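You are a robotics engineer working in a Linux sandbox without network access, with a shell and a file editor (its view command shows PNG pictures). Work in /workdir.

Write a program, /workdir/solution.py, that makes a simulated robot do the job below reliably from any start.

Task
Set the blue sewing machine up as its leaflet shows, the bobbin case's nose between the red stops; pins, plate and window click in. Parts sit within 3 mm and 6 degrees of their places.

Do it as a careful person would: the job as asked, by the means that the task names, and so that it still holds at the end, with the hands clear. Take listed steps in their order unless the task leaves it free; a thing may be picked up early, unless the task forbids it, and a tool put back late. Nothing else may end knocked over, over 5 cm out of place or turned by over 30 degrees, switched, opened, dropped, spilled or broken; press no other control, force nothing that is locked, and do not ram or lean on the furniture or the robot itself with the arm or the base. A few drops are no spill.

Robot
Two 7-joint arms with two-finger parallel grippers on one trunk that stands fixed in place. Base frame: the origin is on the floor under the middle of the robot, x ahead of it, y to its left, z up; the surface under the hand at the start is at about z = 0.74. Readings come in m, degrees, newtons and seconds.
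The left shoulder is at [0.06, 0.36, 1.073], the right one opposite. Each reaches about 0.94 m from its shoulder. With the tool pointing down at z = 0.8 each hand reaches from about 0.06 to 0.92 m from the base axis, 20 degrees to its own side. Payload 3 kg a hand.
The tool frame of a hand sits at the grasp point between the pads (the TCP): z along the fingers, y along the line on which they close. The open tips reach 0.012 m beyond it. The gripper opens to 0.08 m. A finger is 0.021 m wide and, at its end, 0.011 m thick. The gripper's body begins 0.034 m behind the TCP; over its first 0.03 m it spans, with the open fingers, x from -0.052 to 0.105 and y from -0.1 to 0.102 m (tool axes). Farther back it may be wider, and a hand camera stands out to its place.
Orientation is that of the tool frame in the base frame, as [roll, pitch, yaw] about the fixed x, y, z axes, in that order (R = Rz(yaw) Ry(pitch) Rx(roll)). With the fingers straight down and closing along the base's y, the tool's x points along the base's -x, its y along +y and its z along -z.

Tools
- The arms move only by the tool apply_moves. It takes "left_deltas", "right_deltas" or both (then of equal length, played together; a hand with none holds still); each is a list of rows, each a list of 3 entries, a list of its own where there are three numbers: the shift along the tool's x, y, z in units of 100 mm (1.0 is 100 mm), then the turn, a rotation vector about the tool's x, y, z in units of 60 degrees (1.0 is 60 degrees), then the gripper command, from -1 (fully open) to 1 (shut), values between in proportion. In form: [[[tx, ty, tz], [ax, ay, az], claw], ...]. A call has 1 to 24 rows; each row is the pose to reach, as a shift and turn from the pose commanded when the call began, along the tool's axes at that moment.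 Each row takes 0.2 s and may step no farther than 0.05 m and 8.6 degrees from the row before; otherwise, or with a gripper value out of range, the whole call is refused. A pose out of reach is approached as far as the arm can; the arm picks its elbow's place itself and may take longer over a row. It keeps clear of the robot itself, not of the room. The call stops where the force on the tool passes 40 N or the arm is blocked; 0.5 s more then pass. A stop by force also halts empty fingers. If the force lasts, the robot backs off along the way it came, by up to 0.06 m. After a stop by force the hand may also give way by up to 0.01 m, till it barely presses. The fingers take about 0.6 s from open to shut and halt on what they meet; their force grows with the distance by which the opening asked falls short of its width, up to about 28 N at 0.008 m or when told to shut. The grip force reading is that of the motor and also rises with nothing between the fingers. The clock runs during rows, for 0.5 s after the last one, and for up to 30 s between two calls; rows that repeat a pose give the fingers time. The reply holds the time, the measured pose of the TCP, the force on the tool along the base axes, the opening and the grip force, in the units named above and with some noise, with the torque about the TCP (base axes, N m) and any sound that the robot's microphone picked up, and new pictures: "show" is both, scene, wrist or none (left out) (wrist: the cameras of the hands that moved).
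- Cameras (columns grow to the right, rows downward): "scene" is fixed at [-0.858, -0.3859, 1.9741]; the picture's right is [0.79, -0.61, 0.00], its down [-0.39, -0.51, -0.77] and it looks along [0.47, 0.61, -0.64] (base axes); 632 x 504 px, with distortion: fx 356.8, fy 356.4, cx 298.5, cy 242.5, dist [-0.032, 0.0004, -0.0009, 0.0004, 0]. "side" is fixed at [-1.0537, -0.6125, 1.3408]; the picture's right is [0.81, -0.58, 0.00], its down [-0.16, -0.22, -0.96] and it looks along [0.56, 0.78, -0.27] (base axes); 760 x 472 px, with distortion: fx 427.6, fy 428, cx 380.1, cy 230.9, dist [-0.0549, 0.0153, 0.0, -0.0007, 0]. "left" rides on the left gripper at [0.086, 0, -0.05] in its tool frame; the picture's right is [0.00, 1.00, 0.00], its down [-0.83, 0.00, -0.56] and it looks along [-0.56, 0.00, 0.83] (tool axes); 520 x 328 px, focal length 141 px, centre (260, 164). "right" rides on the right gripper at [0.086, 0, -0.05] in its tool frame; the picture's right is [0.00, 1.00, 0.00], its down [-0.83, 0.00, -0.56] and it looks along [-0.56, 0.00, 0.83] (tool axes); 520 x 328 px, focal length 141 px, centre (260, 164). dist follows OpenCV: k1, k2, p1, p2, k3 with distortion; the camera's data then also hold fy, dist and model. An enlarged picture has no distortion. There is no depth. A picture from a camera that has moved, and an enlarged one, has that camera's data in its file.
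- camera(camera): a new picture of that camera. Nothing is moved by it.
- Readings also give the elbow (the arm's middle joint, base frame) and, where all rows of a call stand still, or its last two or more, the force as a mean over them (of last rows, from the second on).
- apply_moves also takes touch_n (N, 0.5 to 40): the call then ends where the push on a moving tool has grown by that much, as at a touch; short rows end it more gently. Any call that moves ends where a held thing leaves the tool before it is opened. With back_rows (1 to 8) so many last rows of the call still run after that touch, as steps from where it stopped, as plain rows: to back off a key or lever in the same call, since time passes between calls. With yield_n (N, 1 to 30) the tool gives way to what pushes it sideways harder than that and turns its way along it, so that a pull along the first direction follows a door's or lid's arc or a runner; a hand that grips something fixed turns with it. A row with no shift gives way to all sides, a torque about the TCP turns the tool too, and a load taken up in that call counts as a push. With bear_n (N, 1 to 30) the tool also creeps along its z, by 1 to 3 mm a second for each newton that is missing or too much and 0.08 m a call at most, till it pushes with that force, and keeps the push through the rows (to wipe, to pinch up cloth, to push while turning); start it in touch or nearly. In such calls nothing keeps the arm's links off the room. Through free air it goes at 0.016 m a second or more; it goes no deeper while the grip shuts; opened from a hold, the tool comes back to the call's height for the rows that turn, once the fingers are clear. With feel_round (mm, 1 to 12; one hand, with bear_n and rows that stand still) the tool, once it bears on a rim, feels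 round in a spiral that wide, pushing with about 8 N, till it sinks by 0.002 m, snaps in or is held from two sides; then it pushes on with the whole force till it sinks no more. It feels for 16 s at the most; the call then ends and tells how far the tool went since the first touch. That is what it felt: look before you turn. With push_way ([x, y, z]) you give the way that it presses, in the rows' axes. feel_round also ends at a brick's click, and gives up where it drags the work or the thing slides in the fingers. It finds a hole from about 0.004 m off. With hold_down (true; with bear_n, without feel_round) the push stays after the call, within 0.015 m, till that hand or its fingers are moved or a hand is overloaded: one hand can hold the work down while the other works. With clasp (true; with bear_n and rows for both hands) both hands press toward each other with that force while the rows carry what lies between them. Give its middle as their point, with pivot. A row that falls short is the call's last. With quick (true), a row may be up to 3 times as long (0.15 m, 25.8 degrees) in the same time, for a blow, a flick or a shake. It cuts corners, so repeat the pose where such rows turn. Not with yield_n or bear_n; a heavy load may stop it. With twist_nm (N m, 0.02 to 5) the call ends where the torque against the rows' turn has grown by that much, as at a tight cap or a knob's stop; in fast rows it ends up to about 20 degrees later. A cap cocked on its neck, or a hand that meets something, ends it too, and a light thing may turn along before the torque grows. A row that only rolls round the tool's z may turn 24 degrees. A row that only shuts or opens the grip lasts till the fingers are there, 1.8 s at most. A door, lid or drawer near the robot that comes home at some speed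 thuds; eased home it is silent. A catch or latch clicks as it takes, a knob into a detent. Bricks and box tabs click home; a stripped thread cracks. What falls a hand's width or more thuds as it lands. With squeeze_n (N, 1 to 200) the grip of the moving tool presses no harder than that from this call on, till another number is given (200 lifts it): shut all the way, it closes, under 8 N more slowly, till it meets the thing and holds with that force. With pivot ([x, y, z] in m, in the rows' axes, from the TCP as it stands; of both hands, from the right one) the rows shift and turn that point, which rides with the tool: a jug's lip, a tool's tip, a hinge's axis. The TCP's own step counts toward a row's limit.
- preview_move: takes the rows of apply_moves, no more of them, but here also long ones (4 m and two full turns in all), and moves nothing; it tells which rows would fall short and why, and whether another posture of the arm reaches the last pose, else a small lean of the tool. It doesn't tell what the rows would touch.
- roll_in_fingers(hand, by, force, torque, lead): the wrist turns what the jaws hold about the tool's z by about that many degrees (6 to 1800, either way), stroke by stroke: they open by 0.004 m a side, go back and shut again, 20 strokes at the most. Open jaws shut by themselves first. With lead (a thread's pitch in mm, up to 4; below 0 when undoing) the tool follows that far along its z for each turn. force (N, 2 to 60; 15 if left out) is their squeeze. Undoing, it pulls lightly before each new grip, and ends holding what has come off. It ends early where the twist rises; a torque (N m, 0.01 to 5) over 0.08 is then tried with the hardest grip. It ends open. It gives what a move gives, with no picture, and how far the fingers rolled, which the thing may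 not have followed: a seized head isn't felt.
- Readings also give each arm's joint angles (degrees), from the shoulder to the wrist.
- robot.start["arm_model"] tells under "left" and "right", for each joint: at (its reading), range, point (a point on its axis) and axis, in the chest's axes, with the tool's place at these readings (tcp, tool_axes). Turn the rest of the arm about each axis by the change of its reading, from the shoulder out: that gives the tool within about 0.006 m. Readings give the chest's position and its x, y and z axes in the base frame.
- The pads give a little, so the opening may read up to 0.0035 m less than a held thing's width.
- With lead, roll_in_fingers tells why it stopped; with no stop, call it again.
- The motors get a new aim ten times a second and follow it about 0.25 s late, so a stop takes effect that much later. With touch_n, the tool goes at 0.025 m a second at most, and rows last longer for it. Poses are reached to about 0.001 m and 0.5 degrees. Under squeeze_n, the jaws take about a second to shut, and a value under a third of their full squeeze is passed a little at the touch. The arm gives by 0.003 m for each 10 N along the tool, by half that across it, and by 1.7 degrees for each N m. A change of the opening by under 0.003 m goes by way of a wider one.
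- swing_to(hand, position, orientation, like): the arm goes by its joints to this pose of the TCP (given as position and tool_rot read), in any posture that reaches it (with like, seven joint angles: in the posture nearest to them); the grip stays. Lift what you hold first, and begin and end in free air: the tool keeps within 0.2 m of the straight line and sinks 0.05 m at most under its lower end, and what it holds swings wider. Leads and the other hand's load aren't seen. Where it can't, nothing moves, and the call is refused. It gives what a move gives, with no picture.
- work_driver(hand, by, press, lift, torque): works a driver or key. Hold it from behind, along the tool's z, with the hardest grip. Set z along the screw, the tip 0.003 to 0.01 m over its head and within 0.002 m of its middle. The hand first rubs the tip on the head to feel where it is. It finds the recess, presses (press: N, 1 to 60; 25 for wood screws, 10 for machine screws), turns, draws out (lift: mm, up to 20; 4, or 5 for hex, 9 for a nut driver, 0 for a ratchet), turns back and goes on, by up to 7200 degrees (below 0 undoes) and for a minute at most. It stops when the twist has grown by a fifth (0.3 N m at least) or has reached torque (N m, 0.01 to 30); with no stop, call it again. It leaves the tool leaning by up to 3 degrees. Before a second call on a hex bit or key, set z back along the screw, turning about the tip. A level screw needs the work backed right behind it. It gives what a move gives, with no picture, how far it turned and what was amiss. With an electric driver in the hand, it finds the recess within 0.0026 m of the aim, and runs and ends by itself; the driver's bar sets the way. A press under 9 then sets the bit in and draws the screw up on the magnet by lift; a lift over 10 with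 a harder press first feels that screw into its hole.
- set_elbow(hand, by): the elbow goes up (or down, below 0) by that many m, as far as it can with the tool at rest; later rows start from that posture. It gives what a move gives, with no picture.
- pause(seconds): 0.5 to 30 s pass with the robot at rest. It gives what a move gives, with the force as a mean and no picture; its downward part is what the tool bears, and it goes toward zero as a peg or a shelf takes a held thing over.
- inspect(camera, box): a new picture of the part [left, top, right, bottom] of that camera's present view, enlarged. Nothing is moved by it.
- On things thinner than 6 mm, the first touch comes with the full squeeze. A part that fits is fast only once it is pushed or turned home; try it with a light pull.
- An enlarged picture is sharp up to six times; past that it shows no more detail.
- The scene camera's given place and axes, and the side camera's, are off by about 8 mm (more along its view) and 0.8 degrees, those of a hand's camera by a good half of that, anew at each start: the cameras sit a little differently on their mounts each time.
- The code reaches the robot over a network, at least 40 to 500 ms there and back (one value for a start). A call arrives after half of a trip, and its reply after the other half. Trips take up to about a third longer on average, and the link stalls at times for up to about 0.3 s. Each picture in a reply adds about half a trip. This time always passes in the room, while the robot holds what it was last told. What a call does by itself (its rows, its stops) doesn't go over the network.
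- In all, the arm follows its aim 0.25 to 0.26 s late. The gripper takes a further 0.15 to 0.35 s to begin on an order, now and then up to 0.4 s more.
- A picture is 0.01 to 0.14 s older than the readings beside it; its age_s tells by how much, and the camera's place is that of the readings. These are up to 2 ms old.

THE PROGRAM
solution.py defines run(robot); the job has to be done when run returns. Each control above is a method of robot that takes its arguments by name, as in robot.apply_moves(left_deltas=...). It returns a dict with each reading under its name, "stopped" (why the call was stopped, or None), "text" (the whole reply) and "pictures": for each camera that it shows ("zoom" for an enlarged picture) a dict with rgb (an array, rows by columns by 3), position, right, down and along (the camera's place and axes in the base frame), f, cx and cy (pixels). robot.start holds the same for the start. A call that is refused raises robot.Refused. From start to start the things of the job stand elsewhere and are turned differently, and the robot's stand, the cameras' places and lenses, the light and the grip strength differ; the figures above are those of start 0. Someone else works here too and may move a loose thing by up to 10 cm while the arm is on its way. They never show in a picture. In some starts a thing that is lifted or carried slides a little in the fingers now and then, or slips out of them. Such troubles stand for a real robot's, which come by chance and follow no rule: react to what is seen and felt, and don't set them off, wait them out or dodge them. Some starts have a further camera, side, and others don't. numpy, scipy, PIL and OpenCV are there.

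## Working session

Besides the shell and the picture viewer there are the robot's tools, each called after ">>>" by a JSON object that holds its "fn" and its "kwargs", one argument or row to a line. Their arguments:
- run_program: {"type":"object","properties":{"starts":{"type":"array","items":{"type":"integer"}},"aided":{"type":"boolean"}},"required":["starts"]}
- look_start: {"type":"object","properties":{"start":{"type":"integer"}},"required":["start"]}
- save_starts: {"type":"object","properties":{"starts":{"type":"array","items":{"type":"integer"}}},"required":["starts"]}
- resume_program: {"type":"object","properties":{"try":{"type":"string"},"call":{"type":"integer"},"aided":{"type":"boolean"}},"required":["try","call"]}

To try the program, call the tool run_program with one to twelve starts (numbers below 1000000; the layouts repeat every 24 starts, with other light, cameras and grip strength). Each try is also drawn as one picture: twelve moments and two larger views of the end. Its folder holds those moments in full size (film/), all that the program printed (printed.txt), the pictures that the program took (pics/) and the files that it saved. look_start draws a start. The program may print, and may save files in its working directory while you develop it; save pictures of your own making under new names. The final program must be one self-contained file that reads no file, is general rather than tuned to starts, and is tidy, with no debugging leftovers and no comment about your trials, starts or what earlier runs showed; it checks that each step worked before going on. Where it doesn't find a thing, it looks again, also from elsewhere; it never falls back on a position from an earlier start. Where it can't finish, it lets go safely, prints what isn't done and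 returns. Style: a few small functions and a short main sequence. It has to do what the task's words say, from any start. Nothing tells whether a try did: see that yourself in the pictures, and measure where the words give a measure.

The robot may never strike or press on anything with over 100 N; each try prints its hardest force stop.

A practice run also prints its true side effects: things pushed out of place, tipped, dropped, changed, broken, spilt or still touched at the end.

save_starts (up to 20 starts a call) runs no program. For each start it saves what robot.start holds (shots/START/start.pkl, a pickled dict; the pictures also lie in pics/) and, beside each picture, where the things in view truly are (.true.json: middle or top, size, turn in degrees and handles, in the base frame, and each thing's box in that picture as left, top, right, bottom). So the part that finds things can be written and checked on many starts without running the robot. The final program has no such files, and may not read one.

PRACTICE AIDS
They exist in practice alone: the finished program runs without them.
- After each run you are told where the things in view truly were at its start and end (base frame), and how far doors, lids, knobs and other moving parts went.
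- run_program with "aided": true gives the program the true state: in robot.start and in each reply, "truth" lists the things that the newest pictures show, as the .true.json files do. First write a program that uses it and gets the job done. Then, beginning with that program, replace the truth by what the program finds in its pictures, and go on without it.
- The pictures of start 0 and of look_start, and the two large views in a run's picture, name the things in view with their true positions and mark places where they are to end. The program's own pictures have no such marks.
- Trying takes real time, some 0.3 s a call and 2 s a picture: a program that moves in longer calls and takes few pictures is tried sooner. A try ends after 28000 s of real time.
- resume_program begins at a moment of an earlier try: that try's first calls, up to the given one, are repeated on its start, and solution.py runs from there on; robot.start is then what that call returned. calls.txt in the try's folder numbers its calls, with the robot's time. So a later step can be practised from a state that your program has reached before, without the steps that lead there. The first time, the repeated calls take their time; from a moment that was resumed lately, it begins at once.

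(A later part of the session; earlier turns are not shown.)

```bash
cd /workdir && cat src/d_arm.py src/e_find.py
```

```text
# ---------------------------------------------------------------- an arm

BODY_POINTS = skin(BODY)
REACH = 719     # from the shoulder to the wrist


class Arm:
    def __init__(self, robot, side, things):
        self.robot, self.side, self.things = robot, side, things
        self.sign = 1 if side == "left" else -1
        self.shoulder = 1000 * np.add(robot.start["arm_model"][side]["point"][0], robot.start["chest position"])
        self.focal, self.mount = robot.start["pictures"][side]["f"], np.zeros(6)
        self.held, self.grip = None, None           # the thing in the fingers and its pose in the tool's axes
        self.other, self.clicks = None, 0
        self.note(robot.start)
        self.opening = 80

    def note(self, reply):
        roll, pitch, yaw = reply[self.side + "_tool_rot"]
        self.pose = frame(1000 * np.array(reply[self.side + "_position"]), yaw, pitch, roll)
        self.width, self.joints = 1000 * reply[self.side + "_gripper_width"], reply[self.side + "_joint angles"]
        self.torque = np.array(reply[self.side + "_wrist_torque"])
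        if self.held:
            self.held.pose = self.pose @ self.grip

    def rows(self, poses):
        rows, spin, claw = [], np.zeros(3), float(np.clip(1 - self.opening / 40, -1, 1))
        for step in inv(self.pose) @ np.array(poses):
            short = turn_vector(step)
            spin = min(short, short - 360 * unit(short), key=lambda way: norm(way - spin))
            rows.append([(step[:3, 3] / 100).tolist(), (spin / 60).tolist(), claw])
        return {self.side + "_deltas": rows}

    def play(self, poses, **options):
        """Runs through the poses. Gives why it stopped, or None."""
        for first in range(0, len(poses), 24):
            reply = self.robot.apply_moves(**self.rows(poses[first:first + 24]), show="none", **options)
            self.note(reply)
            self.clicks += reply["text"].count("snap") - reply["text"].count("pop")
            if self.held and "left the tool" in reply["text"]:
                name, self.held = self.held.name, None
                raise Trouble(f"the {name} slipped out of the fingers")
            if reply["stopped"] or "out of reach" in reply["text"] and norm((self.pose - poses[first:first + 24][-1])[:3, 3]) > 3:
                return reply["stopped"] or "out of reach"

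    def split(self, pose):
        """An orientation as the lean of the fingers and a yaw within the range of the last joint."""
        axis = np.cross((0, 0, -1), pose[:3, 2])
        lean = unit(axis) * np.degrees(np.arccos(np.clip(-pose[2, 2], -1, 1)))
        least = -225 if self.sign > 0 else -135
        return np.r_[lean, (heading(moved(pose, 0, -lean) @ tool(0)) - least) % 360 + least]

    def between(self, waypoints, step=35, angle=7.5):
        """Poses along straight lines through the waypoints, without the first."""
        poses = []
        for start, end in zip(waypoints, waypoints[1:]):
            a, b = np.r_[start[:3, 3], self.split(start)], np.r_[end[:3, 3], self.split(end)]
            count = int(max(norm((b - a)[:3]) / step, 1.1 * norm((b - a)[3:]) / angle)) + 1
            poses += [moved(tool(x[:3], x[6]), 0, x[3:6]) for x in np.linspace(a, b, count + 1)[1:]]
        return poses

    def go(self, *waypoints, step=35):
        poses = self.between([self.pose, *waypoints], step)
        stopped = self.play(poses + poses[-1:])
        if stopped:
            raise Trouble(f"the {self.side} hand was stopped: {stopped}")

    def settle(self, goal, within=0.35, tries=4):
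        """Comes to the goal closely: a dying wiggle frees the joints from their friction."""
        for _ in range(tries):
            if norm((self.pose - goal)[:3, 3]) < within:
                return
            sizes = np.linspace(1, 0, 9) * (-1) ** np.arange(9)
            self.play([moved(goal, s * np.array([1.3, 1.3, 0.6]), s * np.full(3, 0.4)) for s in sizes], touch_n=10)

    def touch(self, goal, force, step=1.0):
        """Moves slowly toward the goal. Tells whether it met that force on the way."""
        return self.play(self.between([self.pose, goal], step), touch_n=force) is not None

    def feel_round(self, width, force):
        """Bears down and feels round in a spiral until the held thing sinks."""
        self.play([self.pose] * 3, bear_n=force, feel_round=width, push_way=(-self.pose[2, :3]).tolist())

    def set_opening(self, opening):
        self.opening = opening
        return self.play([self.pose] * 2)

    def wrist(self, pose):
        hub = at(pose, (0, 0, -207))
        back = self.shoulder - hub
        return hub, hub + 88 * unit(back - pose[:3, 2] * (back @ pose[:3, 2]))

    def spare_reach(self, pose):
        """How far the arm is from being stretched, or from the end of its wrist's joints."""
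        wrist = self.wrist(pose)[1] - self.shoulder
        length, level = norm(wrist), norm(wrist[:2])
        if length > REACH:
            return REACH - length
        slope = np.degrees(np.arctan2(-wrist[2], level) + np.arccos((length ** 2 + 47600) / (786 * length))) + 12
        forward = np.degrees(np.arctan2(pose[:2, 2] @ wrist[:2] / level, -pose[2, 2]))
        spin = self.sign * (self.split(pose)[3] - np.degrees(np.arctan2(wrist[1], wrist[0])))
        return min(REACH - length, 3 * (122.5 - slope - forward), 2 * (112 - spin), 2 * (spin + 202))

    def clearance(self, pose, opening=None, ignore=(), load=None):
        """The least distance of hand, forearm and load (a thing and its grip) from everything else."""
        held, grip = load or (self.held, self.grip)
        tips = fingers(self.width if opening is None else opening)
        points = at(pose, np.vstack([BODY_POINTS, tips] + ([at(grip, held.shape.points)] if held else [])))
        hub, wrist = self.wrist(pose)
        joints = [hub, wrist] + [wrist + d * unit(self.shoulder - wrist + (0, 0, 120)) for d in (40, 80, 120, 160)]
        least = points[:len(BODY_POINTS), 2].min() - TABLE
        points, radii = np.vstack([points, joints]), np.r_[np.zeros(len(points)), np.full(len(joints), 54)]
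        for thing in self.things:
            if thing.pose is not None and thing is not held and thing not in ignore:
                if thing.distance(pose[:3, 3]) < 330:
                    least = min(least, (thing.distance(points) - radii).min(),
                                distance(BODY, at(inv(pose) @ thing.pose, thing.shape.slender_points)).min(initial=99))
        return least

    def way_out(self, pose):
        """Short steps that lead from a tight place into the open."""
        def margin(step):
            return min(self.clearance(step), self.spare_reach(step)) + step[2, 3] / 50

        path = [pose]
        while len(path) < 16 and margin(path[-1]) < 50 + pose[2, 3] / 50:
            length = np.clip(2 * self.clearance(path[-1]), 15, 35)
            shifts = length * unit(np.array(list(product((-1, -0.3, 0, 0.3, 1), (-1, 0, 1), (0, 1)))))
            step = max((moved(path[-1], shift) for shift in shifts if shift.any()), key=margin)
            path.append(max((moved(step, 0, spin) for spin in [(0, 0, 0), *np.eye(3) * 3, *np.eye(3) * -3]), key=margin))
        return path[1:]

    def routes(self, goal, is_tight):
        """Ways to the goal: straight, or across at some height, nearer to the robot at either end if need be."""
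        def exits(pose, way_out, height):
            level = raised(pose, TABLE + height - pose[2, 3])
            yield from ([], [level])
            for back in np.outer((70, 110, 160), unit((self.shoulder - pose[:3, 3]) * (1, 1, 0))):
                yield from ([moved(pose, back), moved(level, back)], [moved(level, back)])
            if way_out:
                yield from (way_out + rest for rest in exits(way_out[-1], [], height))

        ends = [(pose, self.way_out(pose) if is_tight else []) for pose in (self.pose, goal)]
        return sorted(([*start, *end[::-1], goal] for height in (70, 100, 130, 170, 220, 300, 380, 440)
                       for start, end in product(*(exits(*end, height) for end in ends))), key=self.cost)

    def cost(self, route):
        """A route's length. With a load, it counts the more the higher it runs and the nearer to the table's edge."""
        corners = np.array([pose[:3, 3] for pose in (self.pose, *route)])
        x, _, z = np.linspace(corners[:-1], corners[1:], 7).T
        danger = 0
        if self.held:
            danger = (z - TABLE) / 60 * (1 + (85 / np.maximum(x - self.things[0].pose[0, 3] - TABLE_EDGE, 10)) ** 2)
        return (norm(np.diff(corners, axis=0), axis=1)[:, None] * (1 + danger * np.ones(7))).mean(1).sum() + len(route)

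    def clear_routes(self, goal):
        """The routes that keep their distance from everything, the generous ones first."""
        ends, gaps, verdicts = [(pose[:3, 3], self.clearance(pose)) for pose in (self.pose, goal)], {}, {}

        def has_room(pose, most, widening):
            if (key := pose.round(3).tobytes()) not in gaps:
                gaps[key] = self.clearance(pose) if self.spare_reach(pose) > 0 else -99
            return gaps[key] > min([most] + [gap - 2 + widening * norm(pose[:3, 3] - end) for end, gap in ends])

        def is_clear(start, end, margins):
            if (key := (start.tobytes(), end.tobytes(), margins)) not in verdicts:
                poses = self.between([start, end], 20, 12)
                verdicts[key] = all(has_room(pose, *margins) for pose in poses[::-4] + poses)
            return verdicts[key]

        for is_tight in (False, True) if ends[1][1] > 0 and self.spare_reach(goal) > 0 else ():
            for margins, route in product(((20, 0.1), (8, 0), (2.5, 0)), self.routes(goal, is_tight)):
                if all(is_clear(start, end, margins) for start, end in zip([self.pose] + route, route)):
                    yield route

    def paced(self, route):
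        """Poses along the route, the closer together the nearer it comes to anything."""
        poses = [route[0]] + self.between([b for a, b in zip([0] + route, route) if abs(a - b).max() > 1e-6])
        gaps = [self.clearance(pose) for pose in poses]
        return [pose for i in range(len(poses) - 1) for pose in
                self.between(poses[i:i + 2], max(12, 1.5 * min(gaps[i:i + 2])))] or route[-1:]

    def travel(self, goal, then=(), untwist=True):
        """Goes to the goal by a clear way, if there is one and the arm can go on to the later poses."""
        route = None
        for route in islice(self.clear_routes(goal), 0, 17, 8):
            rows = self.between([self.pose, *route, *then], 400, 45)
            if "short" not in self.robot.preview_move(**self.rows(rows[:24]))["text"]:
                self.go(*self.paced([self.pose, *route]))
                return True
        if route and untwist and self.is_twisted():
            self.park()
            return self.travel(goal, then, False)
        return False

    def reach(self, goal, then=(), untwist=True):
        if not self.travel(goal, then, untwist):
            raise Trouble(f"the {self.side} hand has no clear way to {goal[:3, 3].round()}")

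    def is_twisted(self):
        return max(abs(self.joints[2]), abs(self.joints[4])) > 30

    def park(self):
        """Goes to the resting place, where the upper arm stands upright and can be turned back."""
        rest = tool((570, 430 * self.sign, TABLE + 400))
        if norm(self.pose - rest) > 10:
            self.travel(rest, untwist=False) or self.reach(moved(self.pose, (rest - self.pose)[:3, 3]), untwist=False)
        if self.is_twisted() or norm(self.pose - rest) > 10:
            self.note(self.robot.swing_to(hand=self.side, position=(rest[:3, 3] / 1000).tolist(),
                                          orientation=[180, 0, 180], like=[0, 0, 0, 115, 0, 65, 0]))

    def look(self, point, radius):
        """An enlarged picture of what lies within radius of the point."""
        x, y, depth = at(inv(self.pose @ CAMERA), point) - self.mount[:3]
        scale = self.focal / max(depth, 20)
        middle, half = (260, 164) + scale * np.array([x, y]), max(scale * radius, 20)
        half = np.minimum(np.array([520 / 328, 1]) * half, (260, 164))
        middle = np.clip(middle, half, (520, 328) - half)
        window = [int(round(v)) for v in (*middle - half, *middle + half)]
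        return View(self.robot.inspect(camera=self.side, box=window)["pictures"]["zoom"], self.pose, self.mount)


def viewpoint(point, away, yaw, tilt, lean):
    """The hand's pose from which its camera sees the point that far away and lean degrees off its axis."""
    pose = tool((0, 0, 0), yaw, tilt)
    return moved(pose, point - at(pose @ CAMERA @ frame(roll=-lean), (0, 0, away)))


# ---------------------------------------------------------------- finding things

PARTS = {"left felt": FELT, "right felt": FELT, "plate": PLATE, "cone": CONE, "attachment": ATTACHMENT,
         "pin block": PIN_BLOCK, "bobbin case": CASE, "window": WINDOW, "wound bobbin": WOUND_BOBBIN,
         "hook": HOOK, "bare bobbin": BARE_BOBBIN, "spool holder": HOLDER, "spool": SPOOL}     # the most striking first
LEVELS = (0, 8, TRAY_LEVEL, BASE_TOP, BED_TOP)      # above the table, where a stray part may lie
# The middles of the pictures that cover the table, in the machine's axes.
LEFT_TILES = [(-75, 230), (95, 230), (95, 490), (-75, 490)]
FAR_TILES = [(-120, 60), (-20, 360), (190, 300), (0, 640)]
RIGHT_TILES = [(170, 90), (-120, -100), (-40, -300), (180, -160)]
TOP_TILES = [(50, -90, MACHINE_TOP), (50, 70, MACHINE_TOP)]
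# Viewpoints as (distance, yaw, tilt, lean).
HOLE_VIEWS = [(250, 0, -10, -15), (220, 50, -10, -25), (250, 80, 10, 0), (160, 20, 25, -30), (135, 10, 0, 12),
              (220, -40, 0, -5), (300, 0, 30, 0)]
FELT_VIEWS = [(330, 0, 20, 0), (260, -40, 0, -5), (280, -75, -10, -25), (170, -20, 0, -20), (300, 0, -20, 0),
              (250, 50, -10, -25), (280, 80, 10, 0), (170, 30, 10, -32)]


def find_machine(arm):
    """The machine's rough pose, from the hand's whole picture."""
    for shift in ((0, 0, 0), (-60, 0, 60), (0, 100, 0), (0, -200, 0)):
        arm.go(moved(arm.pose, shift))
        view = View(arm.robot.camera(camera=arm.side)["pictures"][arm.side], arm.pose, arm.mount)
        for pose in search(view, MACHINE, frame((700, -200, TABLE)), (200, 250, 0), range(-20, 21, 5), 5, 1):
            return refine([view], MACHINE, pose, (10, 10, 0, 0, 0, 5), reaches=(6, 4, 3))
    raise Trouble("the machine was not found")


def calibrate(arm, shape, pose, point, radius, viewpoints):
    """Looks at a shape from many sides, to learn both its pose and the camera's mount."""
    target = at(pose, point)
    views = [arm.look(target, radius) for away, yaw, tilt, lean in viewpoints
             if arm.travel(viewpoint(target, away, yaw, tilt, lean))]
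    for span in (22, 6):
        arm.mount, pose, count = fit_mount(views, shape, pose, span)
    print(arm.side, len(views), arm.mount.round(2), pose[:3, 3].round(2), round(heading(pose), 2))
    if count < 4:
        raise Trouble(f"the {arm.side} camera could not be measured")
    return pose


def viewpoints(arm, point, away):
    """Poses with room from which the camera sees the point, the ones nearly above it first."""
    slants = (-10, -10), (0, -10), (-10, 10), (0, 0), (0, 10), (10, 0), (20, 0), (35, -10)
    for farther, yaw, (tilt, lean) in product((1, 1.3, 1.7), (0, -30, 30), slants):
        pose = viewpoint(point, farther * away, azimuth(point - arm.shoulder) / 2 + yaw, tilt, lean)
        if arm.spare_reach(pose) > 0 and arm.clearance(pose) > 15:
            yield pose


def overview(arm, point, radius, away=370):
    """A picture of what lies around the point, or None."""
    arm.other.park()
    if any(map(arm.travel, islice(viewpoints(arm, point, away), 6))):
        return arm.look(point, radius)


def levels_at(place, thing, things):
    """The heights of the surfaces on which the thing could lie at that place."""
    return [TABLE] + [other.pose[2, 3] + solid[2] + solid[5] for other in things
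                      if other is not thing and other.pose is not None for solid in other.shape.solids
                      if distance([solid], np.r_[at(inv(other.pose), place)[:2], solid[2]]) < 1]


def screens(thing, things):
    """The other things that are apt to hide a part of the thing."""
    return [other for other in things
            if other.shape in (MACHINE, PIN, PIN_BLOCK, CONE) and other is not thing and other.pose is not None]


def rest(view, shape, pose, levels, others):
    """Tells the height of a thing by its size in the picture. If one of the levels is near, it rests on that."""
    pose = refine([view], shape, pose, (9, 9, 15, 0, 0, 0), others)
    ray, drop = shape.middle(pose) - view.eye, min(np.subtract(levels, shape.sole(pose)[2]), key=abs)
    return moved(pose, ray / ray[2] * drop) if abs(drop) < 5 else pose


def is_possible(place, thing, things, known):
    """Whether nothing else stands at that place and, if all around is known, something bears the thing there."""
    others = [other for other in things if other is not thing and other.pose is not None and other.shape is not UNKNOWN]
    gap = place[2] - max(levels_at(place, thing, others))
    return gap > -2 and (gap < 6 or not known) and all(
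        norm((other.middle - place)[:2]) > 12 for other in others if other.shape.radius < 30)


def spot(sights, thing, things, levels, postures=(np.eye(4),)):
    """Scores and poses, the best first, for the thing at one of the levels in the sights (views and their points)."""
    shape, others, found = thing.shape, screens(thing, things), []
    for (view, point), level, posture in product(sights, levels, postures):
        size, period = (shape.height / 2, 360) if is_lying(posture) else (shape.radius, shape.period or 1)
        step = 1.5 if size < 25 else 2.5
        yaws = np.arange(0, period, np.degrees(2 * step / max(size, 25)))
        for pose in search(view, shape, frame((*point[:2], TABLE + level)) @ posture, (160, 160, 0), yaws, step, 4):
            if is_possible(shape.sole(pose), thing, things, len(levels) > 1):
                pose = align(view, shape, pose, others, (1.3 * step, 1, 0.8))
                best = refine([view], shape, pose, (3, 3, 5, 0, 0, 0), others, (1,))
                found.append((agreement(view, shape, best, others), pose))
    found.sort(key=lambda item: -item[0])
    print("spot", thing.name, *[f"{s:.2f}{at(inv(things[0].pose), shape.middle(p)).round()}{'L' * int(is_lying(p))}" for s, p in found[:3] if s > 0.4])
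    return [(score, pose) for score, pose in found if score > 0.5]


def survey(arm, tiles):
    """Pictures of the table beside the machine, each with the point in its middle."""
    points = [at(arm.things[0].pose, (x, y, 0)) for x, y in tiles]
    return [(view, point) for point in points if (view := overview(arm, point, 125))]


def find_laid_out(arm, thing, sights):
    """The pose of a thing that is still as it was laid out. If the sights don't show it, adds some from elsewhere."""
    tried = []
    for looker, tiles in ((arm, ()), (arm.other, RIGHT_TILES[:1]), (arm, FAR_TILES), (arm, np.add(LEFT_TILES, (40, 60)))):
        sights += survey(looker, tiles)
        if (pose := confirm(arm, thing, spot(sights, thing, arm.things, [thing.shape.level]), tried, 0.7)) is not None:
            return pose
    raise Trouble(f"the {thing.name} was not found")


def find_parts(left, right):
    """Finds the machine and the parts, and learns the cameras' mounts. Gives the things by name."""
    things = left.things
    machine = Thing("machine", MACHINE, find_machine(right))
    unknown = Thing("unknown", UNKNOWN, machine.pose)
    things += [machine, Thing("leaflet", LEAFLET, machine.pose), unknown]
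    left.park()
    machine.pose = calibrate(right, MACHINE_HOLES, machine.pose, (52, -20, MACHINE_TOP), 45, HOLE_VIEWS)
    sights = survey(left, LEFT_TILES)
    calibrate(left, FELT, find_laid_out(left, Thing("felt", FELT), sights), (0, 0, 4), 30, FELT_VIEWS)
    for view, _ in sights:
        view.remount(left.mount)
    for name, shape in PARTS.items():
        things.append(Thing(name, shape))
        things[-1].pose = find_laid_out(left, things[-1], sights)
    things.remove(unknown)
    named = {thing.name: thing for thing in things}
    plate = named["plate"].pose
    side = np.sign(at(inv(plate), named["window"].middle)[1])
    things.append(Thing("tray", TRAY, plate @ frame(yaw=90 + 90 * side) @ frame((0, -90, -TRAY_LEVEL))))
    for name, y in (("left pin", 27.5), ("right pin", -27.5)):
        things.append(Thing(name, PIN, named["pin block"].pose @ frame((0, y, 6))))
    return {thing.name: thing for thing in things}


def measure(view, thing, things, guess, span=10, depth=14, least=0.55):
    """The thing's pose from a close view, if it is within span beside the guess and within depth above or below it."""
    shape, best = thing.shape, (least, None)
    others = screens(thing, things)
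    yaws = range(-6, 7, 2) if is_lying(guess) else (-6, 0, 6) if shape.period else (0,)
    for reach in sorted({0, depth}):
        for pose in search(view, shape, guess, (span, span, reach), yaws, 1, 2, others):
            levels = [shape.sole(guess)[2], TABLE + TRAY_LEVEL] + levels_at(shape.sole(pose), thing, things)
            pose = align(view, shape, rest(view, shape, pose, levels, others) if reach else pose, others)
            score = agreement(view, shape, pose, others) - 0.01 * min(abs(pose - guess)[2, 3], 8)
            best = max(best, (score, pose), key=lambda item: item[0])
    print("  measure", thing.name, *(["9 9 9 9"] if best[1] is None else [(best[1] - guess)[:3, 3], round(heading(inv(guess) @ best[1]), 1)]), round(best[0], 2))
    return best[1]


def look_down(arm, point, radius, away):
    """A picture from above by the nearer hand that gets there, or None."""
    for looker in sorted((arm, arm.other), key=lambda hand: norm(hand.shoulder - point)):
        if view := overview(looker, point, radius, away):
            return view


def look_closely(arm, thing, guess, span, depth=0):
    """The thing's pose if a close look shows it near the guess, or None."""
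    shape = thing.shape
    if view := look_down(arm, shape.middle(guess), max(shape.radius, shape.height / 2) + 25, 200 + shape.height / 2):
        return measure(view, thing, arm.things, guess, span, depth, 0.62)


def confirm(arm, thing, guesses, tried, sure=1):
    """The first of the best few guesses that scores above sure or stands a close look. Skips places tried before."""
    for score, pose in guesses[:4]:
        if score > sure:
            return pose
        if all(norm(thing.shape.middle(pose) - place) > 8 for place in tried):
            tried.append(thing.shape.middle(pose))
            if (pose := look_closely(arm, thing, pose, 10, 14)) is not None:
                return pose


def find_anywhere(arm, thing, last, postures):
    """Looks for the thing around the place where it last was, and then all over the table and the machine."""
    tiles = [(*tile, 0) for tile in LEFT_TILES + FAR_TILES + RIGHT_TILES] + TOP_TILES
    points, tried = sorted(at(arm.things[0].pose, tiles), key=lambda point: norm(point - last)), []
    for point in [np.r_[last[:2], TABLE]] + points:
        if view := look_down(arm, point, 120, 370):
            levels = LEVELS if point[2] < TABLE + 1 else (MACHINE_TOP, MACHINE_TOP + 4)
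            if (pose := confirm(arm, thing, spot([(view, point)], thing, arm.things, levels, postures), tried)) is not None:
                return pose


def find_in_block(arm, pin):
    """The pin's pose if it stands in its block, or None."""
    block = next(thing for thing in arm.things if thing.shape is PIN_BLOCK)
    if (pose := find_anywhere(arm, block, block.middle, block.shape.postures)) is not None:
        for other in arm.things:
            if other.shape is PIN and other.pose is not None and block.distance(other.pose[:3, 3]) < 0:
                other.pose = pose @ inv(block.pose) @ other.pose
        block.pose = pose
    for y in (-27.5, 27.5):
        if (pose := look_closely(arm, pin, block.pose @ frame((0, y, 6)), 6)) is not None:
            return pose


def find_again(arm, thing):
    """Looks for a thing at its seat if it last was there, and otherwise wherever it may have got to."""
    shape, last, thing.pose = thing.shape, thing.pose, None
    was_at_seat = thing.seat is not None and norm((last - thing.seat)[:2, 3]) < 40
    if was_at_seat:
        thing.pose = look_closely(arm, thing, thing.seat, 15)
    if thing.pose is None and shape is PIN and last[2, 3] < TABLE + 25 and not is_lying(last):
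        thing.pose = find_in_block(arm, thing)
    if thing.pose is None:
        thing.pose = find_anywhere(arm, thing, shape.middle(last), shape.postures[shape is PIN:])
    if thing.pose is None and not was_at_seat:
        raise Trouble(f"the {thing.name} was not found")
    thing.pose = thing.seat if thing.pose is None else thing.pose
```

```bash
cd /workdir && cat src/f_handle.py
```

```text
# ---------------------------------------------------------------- choosing a grip

def room(arm, hand, hold, thing, rise):
    """How well the arm can come down to that pose, with open fingers round the thing; under 0 if it can't."""
    reach = min(arm.spare_reach(hand), arm.spare_reach(raised(hand, rise)) + 2)
    opening = hold.width + 2 * hold.gap
    gap = np.interp(reach, (-900, 1, 8, 48), (-900, 0, 5, 12)) if at(hand, fingers(opening))[:, 2].min() > TABLE else -50
    for up in (0, rise / 2, rise) if reach > -15 else ():
        gap = min(gap, arm.clearance(raised(hand, up), opening, [thing]))
        if gap < 0:
            break
    return gap if reach > -15 else gap - 50


def ways(arm, thing, pose, hold, rise=50):
    """The room for each usable way to hold the thing at that pose."""
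    rooms = {way: room(arm, pose @ inv(hold.grip(*way)), hold, thing, rise) * (1 - hold.tilts.index(way[1]) / 20)
             for way in product(hold.yaws, hold.tilts, hold.offsets)}
    return {way: value for way, value in rooms.items() if value > 0}


def optimum(value, bounds):
    return differential_evolution(lambda x: -value(x), bounds, strategy="rand1bin", maxiter=50, popsize=20,
                                  atol=0.2, polish=False, seed=0).x


def slanted_hold(arm, thing, hold):
    """The slanted variant of the hold that has the most room at a thing which is hard to get at."""
    shape = thing.shape
    most_roll = 35 if shape in (SPOOL, CONE, ATTACHMENT) else 0

    def variant(x):
        yaw = hold.yaws[int(x[0] * len(hold.yaws) / 360)] if shape.period else round(x[0])
        return hold.slanted(shape.height, tuple(range(yaw, yaw + 360, shape.period or 15)), x[1], x[2] * most_roll)

    def value(x):
        trial = variant(x)
        grip = trial.grip(trial.yaws[0], *trial.tilts, *trial.offsets)
        return room(arm, thing.pose @ inv(grip), trial, thing, 50) - abs(trial.roll) / 20 - abs(x[1]) / 60

    return variant(optimum(value, [(0, 359.9), (-85, 85) if shape is PIN else (-60, 60), (-1, 1)]))


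def handiest(arm, thing, hold):
    """The most room that either hand has at the thing, that hand, and the hold or a slanted variant of it."""
    def best(options):
        return max(((max(ways(hand, thing, thing.pose, option).values(), default=0), hand, option)
                    for hand, option in options), key=lambda item: item[0])

    plain = best([(arm, hold), (arm.other, hold)])
    if plain[0] > 3 or is_lying(thing.pose):
        return plain
    return best([plain[1:]] + [(hand, slanted_hold(hand, thing, hold)) for hand in (arm, arm.other)])


def pairs(here, there, shape):
    """Ways to take a thing here and to leave it there with one grip, the roomiest first."""
    found = [(a, b) for a, b in product(here, there) if a[1:] == b[1:] and (a[0] - b[0]) % (shape.period or 1) == 0]
    return sorted(found, key=lambda pair: 1 / here[pair[0]] + 1 / there[pair[1]])


def free_places(things, thing, postures):
    """Poses in which the thing can rest on the table for a while, the handiest first."""
    others = [other for other in things if other is not thing and other.pose is not None]
    spots = sorted(product(range(-150, 100, 40), range(-30, 500, 40)), key=lambda p: norm(np.subtract(p, (-70, 215))))
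    for (x, y), posture in product(spots, postures):
        pose = things[0].pose @ frame((x, y, 0)) @ posture
        if min(other.distance(at(pose, thing.shape.points)).min() for other in others) > 20:
            yield pose


# ---------------------------------------------------------------- picking up

def look_at(arm, thing, span=10):
    """Notes the pose of a thing that the camera faces."""
    view = arm.look(thing.middle, max(thing.shape.radius, thing.shape.height / 2) + span)
    pose = measure(view, thing, arm.things, thing.pose, span, 0 if thing.shape is PIN else 14)
    if pose is None:
        raise Trouble(f"the {thing.name} is not where it should be")
    thing.pose = pose


def face(arm, thing, hand, then=()):
    """Brings the camera, turned as on that hand, to where it sees the thing from above. Tells whether it got there."""
    camera = hand @ CAMERA
    away = max(150, 2.8 * thing.shape.radius) + thing.shape.height / 2
    best = moved(hand, thing.middle - away * unit(camera[:3, 2] - (0, 0, 0.9)) - camera[:3, 3])
    poses = (best, moved(best, 30 * unit(arm.shoulder - best[:3, 3]))) if camera[2, 2] < -0.25 else ()
    poses = chain(poses, viewpoints(arm, thing.middle, away + 30))
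    return any(arm.travel(pose, then) for pose in islice(poses, 5) if arm.clearance(pose) > 3)


def close_on(arm, thing, hold, grip):
    if arm.set_opening(0):
        arm.set_opening(0)
    print("  width", arm.width)
    if not -4 - abs(hold.roll) / 2 < arm.width + 1 - hold.width < 4:
        arm.set_opening(hold.width + 2 * hold.gap)
        thing.misses += 1
        raise Trouble(f"the fingers missed the {thing.name}")
    arm.held, arm.grip = thing, inv(arm.pose) @ thing.pose
    arm.grip[1, 3] = grip[1, 3]


def grasp(arm, thing, hold, grip):
    """Measures the thing's place, comes down on it, closes the fingers and lifts it."""
    look_at(arm, thing)
    hand = thing.pose @ inv(grip)
    arm.reach(raised(hand, at(thing.pose, thing.shape.points)[:, 2].max() - hand[2, 3] + 35))
    if arm.touch(hand, 4, 3) and (arm.pose - hand)[2, 3] > 2:
        thing.misses += 1
        raise Trouble(f"the fingers met something above the {thing.name}")
    arm.settle(hand, 0.7, 1)
    close_on(arm, thing, hold, grip)
    arm.go(raised(arm.pose, 40))


def best_room(rooms, there, shape):
    return max((rooms[way] for way, _ in pairs(rooms, there, shape)), default=0)


def pick(arm, thing, hold, there):
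    """Takes the thing in a way that suits one of the ways there. Tells whether the arm could get at it."""
    here, best = ways(arm, thing, thing.pose, hold), {}
    for way, later in pairs(here, there, thing.shape):
        best.setdefault(way, later)
    options = list(best.items())[:4 + thing.misses]
    for way, later in options[thing.misses:] + options[:thing.misses]:
        hand = thing.pose @ inv(hold.grip(*way))
        arm.other.park()
        arm.opening = hold.width + 2 * hold.gap
        if face(arm, thing, hand, [hand]):
            print(" ", arm.side, "way", way, round(here[way], 1), later, round(there[later], 1))
            thing.pose = thing.pose @ frame(yaw=way[0] - later[0])
            grasp(arm, thing, hold, hold.grip(*later))
            return True
    return False


CORNER = (95, 197)      # beside the machine, where the left hand gets at things
CONE_BY_TIP = Hold(25.5, 85.5, (-15, 0))
REACHING = Hold(27, 30, (0, 27, 40, 50))


def pushing_pose(arm, thing, ahead, shift, yaws):
    """The roomiest pose from which the rim of the held cone pushes the thing ahead, and its yaw within that range."""
    contact = frame(thing.pose[:3, 3] + (shift - thing.shape.radius) * ahead + (0, 0, 27), azimuth(ahead))

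    def hand(x):
        return contact @ frame(0, 0, *x[1:]) @ frame((-19, 0, 0), x[0] - azimuth(ahead)) @ inv(arm.grip)

    def value(x):
        reach = 1.5 * arm.spare_reach(hand(x))
        return reach - 50 if reach < -15 else min(reach, arm.clearance(hand(x), ignore=[thing]))

    best = optimum(value, [yaws, (-30, -6), (-25, 25)])
    print("  shove", value(best), best)
    return hand(best), best[0]


def shove(arm, thing, stroke, yaws):
    """Pushes the thing along the table and looks where it has got to. Gives the yaws to go on with."""
    ahead = unit(stroke)
    start, yaw = pushing_pose(arm, thing, ahead, -7, yaws)
    end, yaw = pushing_pose(arm, thing, ahead, norm(stroke), (yaw - 15, yaw + 15))
    arm.reach(start)
    arm.touch(end, 8, 4)
    pushed = moved(thing.pose, stroke + (arm.pose - end)[:3, 3] * (1, 1, 0))
    arm.go(moved(arm.pose, -7 * ahead))
    seen = measure(arm.look(thing.shape.middle(pushed), 40), thing, arm.things, pushed, 12, 0)
    thing.pose = pushed if seen is None else seen
    return yaw - 20, yaw + 20


def next_stroke(arm, thing):
    """A short and clear way along the table that brings the thing nearer to the machine's corner, or None."""
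    way = at(arm.things[0].pose, (*CORNER, 0)) - thing.pose[:3, 3]
    others = [other for other in arm.things if other not in (thing, arm.held)]
    for angle in (0, 15, -15, 30, -30, 45, -45) if norm(way) > 10 else ():
        stroke = turn((0, 0, angle)) @ way * min(1, 30 / norm(way)) * (1, 1, 0)
        points = np.vstack([at(moved(thing.pose, share * stroke), thing.shape.points) for share in (0.5, 1)])
        if all(other.distance(points).min() > 4 for other in others):
            return stroke


def push_out(arm, thing, cone):
    """If the thing stands behind the machine, where no hand fits, pushes it out with the cone to lengthen the hand."""
    x, y, _ = at(inv(arm.things[0].pose), thing.middle)
    if x < 105 or y > 215 or max(ways(arm.other, thing, thing.pose, REACHING).values(), default=0) > 5:
        return
    fetch(arm, cone, CONE_BY_TIP, dict.fromkeys(product((0,), CONE_BY_TIP.tilts, CONE_BY_TIP.offsets), 12))
    check_grip(arm)
    yaws = 0, 360
    for _ in range(8):
        if (stroke := next_stroke(arm, thing)) is not None:
            yaws = shove(arm, thing, stroke, yaws)
    set_aside(arm)


def loosened(thing, hold):
    """A hold that will do to move the thing, and the postures in which it can then be set down."""
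    shape, yaws = thing.shape, range(0, 360, 45)
    if shape is PIN:
        return hold, [frame(yaw=yaw) @ PIN.postures[1] for yaw in yaws]
    if is_lying(thing.pose):
        width = 2 * (shape.middle(thing.pose) - shape.sole(thing.pose))[2]
        hold = Hold(width, shape.height / 2 - 9, (-60, -68, -76, 60), offsets=((3, 0, 0),), edge=0)
        return hold, [frame((0, 0, max(0, 20 - shape.height / 2)), yaw) for yaw in yaws]
    if 8 < shape.height < 20 and thing.pose[2, 3] > TABLE + 30:
        hold = replace(hold, offsets=((0, 0, shape.height - hold.height - 3.7),))
    return hold if shape is FELT else replace(hold, tilts=(0, 15, -15, 27, -27, 40, -40, 50, -50)), [np.eye(4)]


def relay(arm, thing, hold, there, least):
    """Lets the hand that has most room, and more than least, set the thing where the arm can grip it as it needs."""
    loose, postures = loosened(thing, hold)
    most, helper, loose = handiest(arm, thing, loose)
    places = (place for place in free_places(arm.things, thing, postures)
              if is_lying(thing.pose) and thing.shape.period or best_room(ways(arm, thing, place, hold), there, thing.shape) > 3)
    for place in islice(places, 4 * len(postures) * (most > least)):
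        if pick(helper, thing, loose, ways(helper, thing, place, loose)):
            return put_down(helper, place)


def fetch(arm, thing, hold, there):
    """Gets the thing into the arm's hand, held in one of the ways there."""
    room = best_room(ways(arm, thing, thing.pose, hold), there, thing.shape)
    if room < 3:
        relay(arm, thing, hold, there, 2 * room)
    if not pick(arm, thing, hold, there):
        relay(arm, thing, hold, there, 0)
        if not pick(arm, thing, hold, there):
            raise Trouble(f"neither hand can get at the {thing.name}")


def bearing(grip):
    """The heading of a tilted hand's fingers in the axes of the thing that it holds."""
    return np.degrees(np.arctan2(grip[2, 1], grip[2, 0]))


def meet(giver, grip):
    """Carries the held thing to the lowest place where the other hand, facing the giver, can take it with that grip."""
    thing, taker = giver.held, giver.other
    giver.grip = giver.grip @ frame(yaw=bearing(giver.grip) - bearing(grip) + 180)
    tilt = np.degrees(np.arccos(giver.grip[2, :3] @ grip[2, :3])) / 2
    for z, y, x in product((150, 190, 230, 270), (340, 380, 300), (-50, -90)):
        hand = tool(at(giver.things[0].pose, (x, y, z)), -90 * taker.sign, tilt)
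        poses = (giver, hand @ grip @ inv(giver.grip)), (taker, hand), (taker, hand @ frame((0, 0, -90)))
        if all(min(arm.spare_reach(pose), arm.clearance(pose, ignore=[thing])) > 20 for arm, pose in poses):
            if giver.travel(poses[0][1]):
                return
    raise Trouble(f"the hands have no room to pass the {thing.name}")


def hand_over(giver, hold, grip):
    """Passes the held round thing to the other hand."""
    thing, taker = giver.held, giver.other
    meet(giver, grip)
    check_grip(giver)
    taker.opening = hold.width + 20
    hand = thing.pose @ inv(grip)
    taker.reach(hand @ frame((0, 0, -90)))
    taker.go(hand @ frame((0, 0, -25)))
    taker.touch(hand, 4, 3)
    taker.settle(hand, 0.7, 1)
    close_on(taker, thing, hold, grip)
    giver.held = None
    giver.set_opening(hold.width + 20)
    giver.go(giver.pose @ frame((0, 0, -90)))
    giver.park()


# ---------------------------------------------------------------- putting down

def check_grip(arm):
    """Looks at the thing in the fingers and notes how far it has slid and turned."""
    thing, shape, half = arm.held, arm.held.shape, arm.width / 2 + 0.5
    view = arm.look(thing.middle, max(24, shape.radius + 10, shape.height / 2 + 10))
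    pads = [Thing("", Shape([box(-9, 9, half, half + 15, -34, 12), box(-9, 9, -half - 15, -half, -34, 12)]), arm.pose)]
    is_edge_on = shape.height < 20 and unit(at(inv(thing.pose), view.eye))[2] < 0.45
    best = thing.pose if is_edge_on else best_fit(view, shape, thing.pose, arm.pose, pads)
    if shape is CASE:
        best = pointed(view, shape, best, 40)
    print("  held", round(arm.width, 1), "agree", round(agreement(view, shape, thing.pose, pads), 2), round(agreement(view, shape, best, pads), 2), "shift 0", (best - thing.pose)[:3, 3], turn_vector(inv(thing.pose) @ best))
    thing.pose, arm.grip = best, inv(arm.pose) @ best


def best_fit(view, shape, pose, hand, others):
    """The pose into which a thing has slid between the fingers of that hand; the noted one unless the view is clear."""
    pivot = hand @ frame((0, 0, 9))
    unslid = refine([view], shape, pose, (0, 1, 0, 0, 0, 0), others, axes=pivot)
    starts = [unslid]
    for pitch in (0, -10, 10):
        turned = pivot @ frame(pitch=pitch) @ inv(pivot) @ unslid
        starts += search(view, shape, turned, (6, 0, 6), step=0.75, count=1, others=others, axes=hand)

    def merit(fit):
        shift = norm(at(fit, shape.points) - at(unslid, shape.points), axis=1).mean()
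        return agreement(view, shape, fit, others) - 0.02 * shift - 0.005 * norm(turn_vector(inv(pose) @ fit))

    best = max((refine([view], shape, start, (2, 0.3, 2, 0, 4, 0), others, axes=pivot) for start in starts), key=merit)
    return best if merit(best) > merit(unslid) + 0.04 else pose


def above(arm, seat):
    return (arm.held.pose - seat)[2, 3]


def lower(arm, seat, entry, leave, shy):
    """Brings the held thing to entry above its seat and shy short of it, then down to leave above it.

    If it catches on a rim, feels round for the way in."""
    arm.reach(raised(seat @ inv(arm.grip), entry + 18), [seat @ inv(arm.grip)])
    check_grip(arm)
    hand = seat @ inv(arm.grip)
    start = raised(seat @ frame((-shy, 0, 0)) @ inv(arm.grip), entry)
    if not arm.touch(start, 3, 4):
        arm.settle(start)
    for width in (3, 5, 8, None):
        if not arm.touch(raised(arm.pose, max(leave - 1 - above(arm, seat), -8)), 3) and above(arm, seat) > leave + 1:
            arm.touch(raised(arm.pose, leave - 1 - above(arm, seat)), 4, 3)
        print("  lowered", (arm.pose - hand)[:3, 3])
        if above(arm, seat) < leave + 2:
            break
        if not width:
            raise Trouble(f"the {arm.held.name} does not go in")
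        arm.feel_round(width, 8)
    centred = raised(hand, above(arm, seat) + 0.5)
    if norm((arm.pose - centred)[:2, 3]) > 1 and not arm.touch(centred, 3):
        arm.settle(centred, 0.5, 1)
        print("  lowered", (arm.pose - hand)[:3, 3])


def let_go(arm, pose, gap, rise):
    """Opens the fingers by gap a side and draws them up."""
    arm.set_opening(arm.width + 1 + 2 * gap)
    arm.held.pose, arm.held = pose, None
    arm.go(raised(arm.pose, max(rise, 25)), step=15)


def put_down(arm, place):
    shape = arm.held.shape
    arm.reach(raised(place @ inv(arm.grip), 25))
    check_grip(arm)
    hand = place @ inv(arm.grip)
    arm.touch(raised(hand, 4), 3, 4)
    arm.touch(raised(hand, -3), 2)
    print("  put down", (arm.pose - hand)[:3, 3])
    let_go(arm, raised(place, TABLE - shape.sole(place)[2]), 5, shape.height + 25)


@dataclass
class Press:
    """How the finger tips press on the middle of a part."""
    height: float                 # at which they come to rest above the part's seat
    opening: float = 0
    tilt: float = 27
    yaw: float = 0
    sway: tuple = (2.5, 2.5, 0)   # along x, along y and about z, to rub the part in
    drag: float = 0               # how far it is rubbed along y, away from the finger that meets it first


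def rub(arm, shift, sway):
    """Presses down and sways while it goes by the shift, so that a part under the tips finds its seat."""
    poses = []
    for angle in np.linspace(0, 4 * np.pi, 23):
        size = min(1, angle / 2, (4 * np.pi - angle) / 2)
        x, y, twist = size * np.multiply(sway, (np.cos(angle), np.sin(angle), np.sin(angle / 2)))
        poses.append(moved(arm.pose, np.multiply(shift, min(1, angle / 4)) + (x, y, 0), (0, 0, twist)))
    arm.play(poses, bear_n=5, push_way=(-arm.pose[2, :3]).tolist())
    arm.go(raised(arm.pose, 5))


def press(arm, part, seat, how, clicks):
    """Presses on a part until it is down and there have been that many clicks; rubs it if it stands proud."""
    arm.other.park()
    arm.opening, snaps = how.opening, arm.clicks < clicks
    tips = frame((-10.5 * min(how.tilt / 15, 1), 0, -12))
    hand, home = (tool(at(pose, (0, 0, how.height)), how.yaw, how.tilt) @ tips for pose in (part.pose, seat))
    arm.reach(raised(hand, 22))
    for rubs_left in (2, 1, 0):
        arm.touch(raised(hand, 7), 3, 4)
        torque = arm.torque
        arm.touch(raised(hand, -6), 12 if snaps else 3)
        height, downhill = (arm.pose - home)[2, 3], np.sign(torque - arm.torque)[0]
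        print("  pressed", (arm.pose - home)[:3, 3], arm.clicks, arm.torque - torque)
        is_home = arm.clicks >= clicks if snaps else -1.5 < height < 0.8
        if is_home or height < -4 or not rubs_left:
            break
        rub(arm, (0, how.drag * downhill, 0) if how.drag else (home - hand)[:3, 3] * (1, 1, 0), how.sway)
        hand = home
    arm.go(raised(arm.pose, 22))
    if not is_home:
        part.pose = raised(seat, max(height, 0))
        raise Trouble(f"the {part.name} is not home")
```

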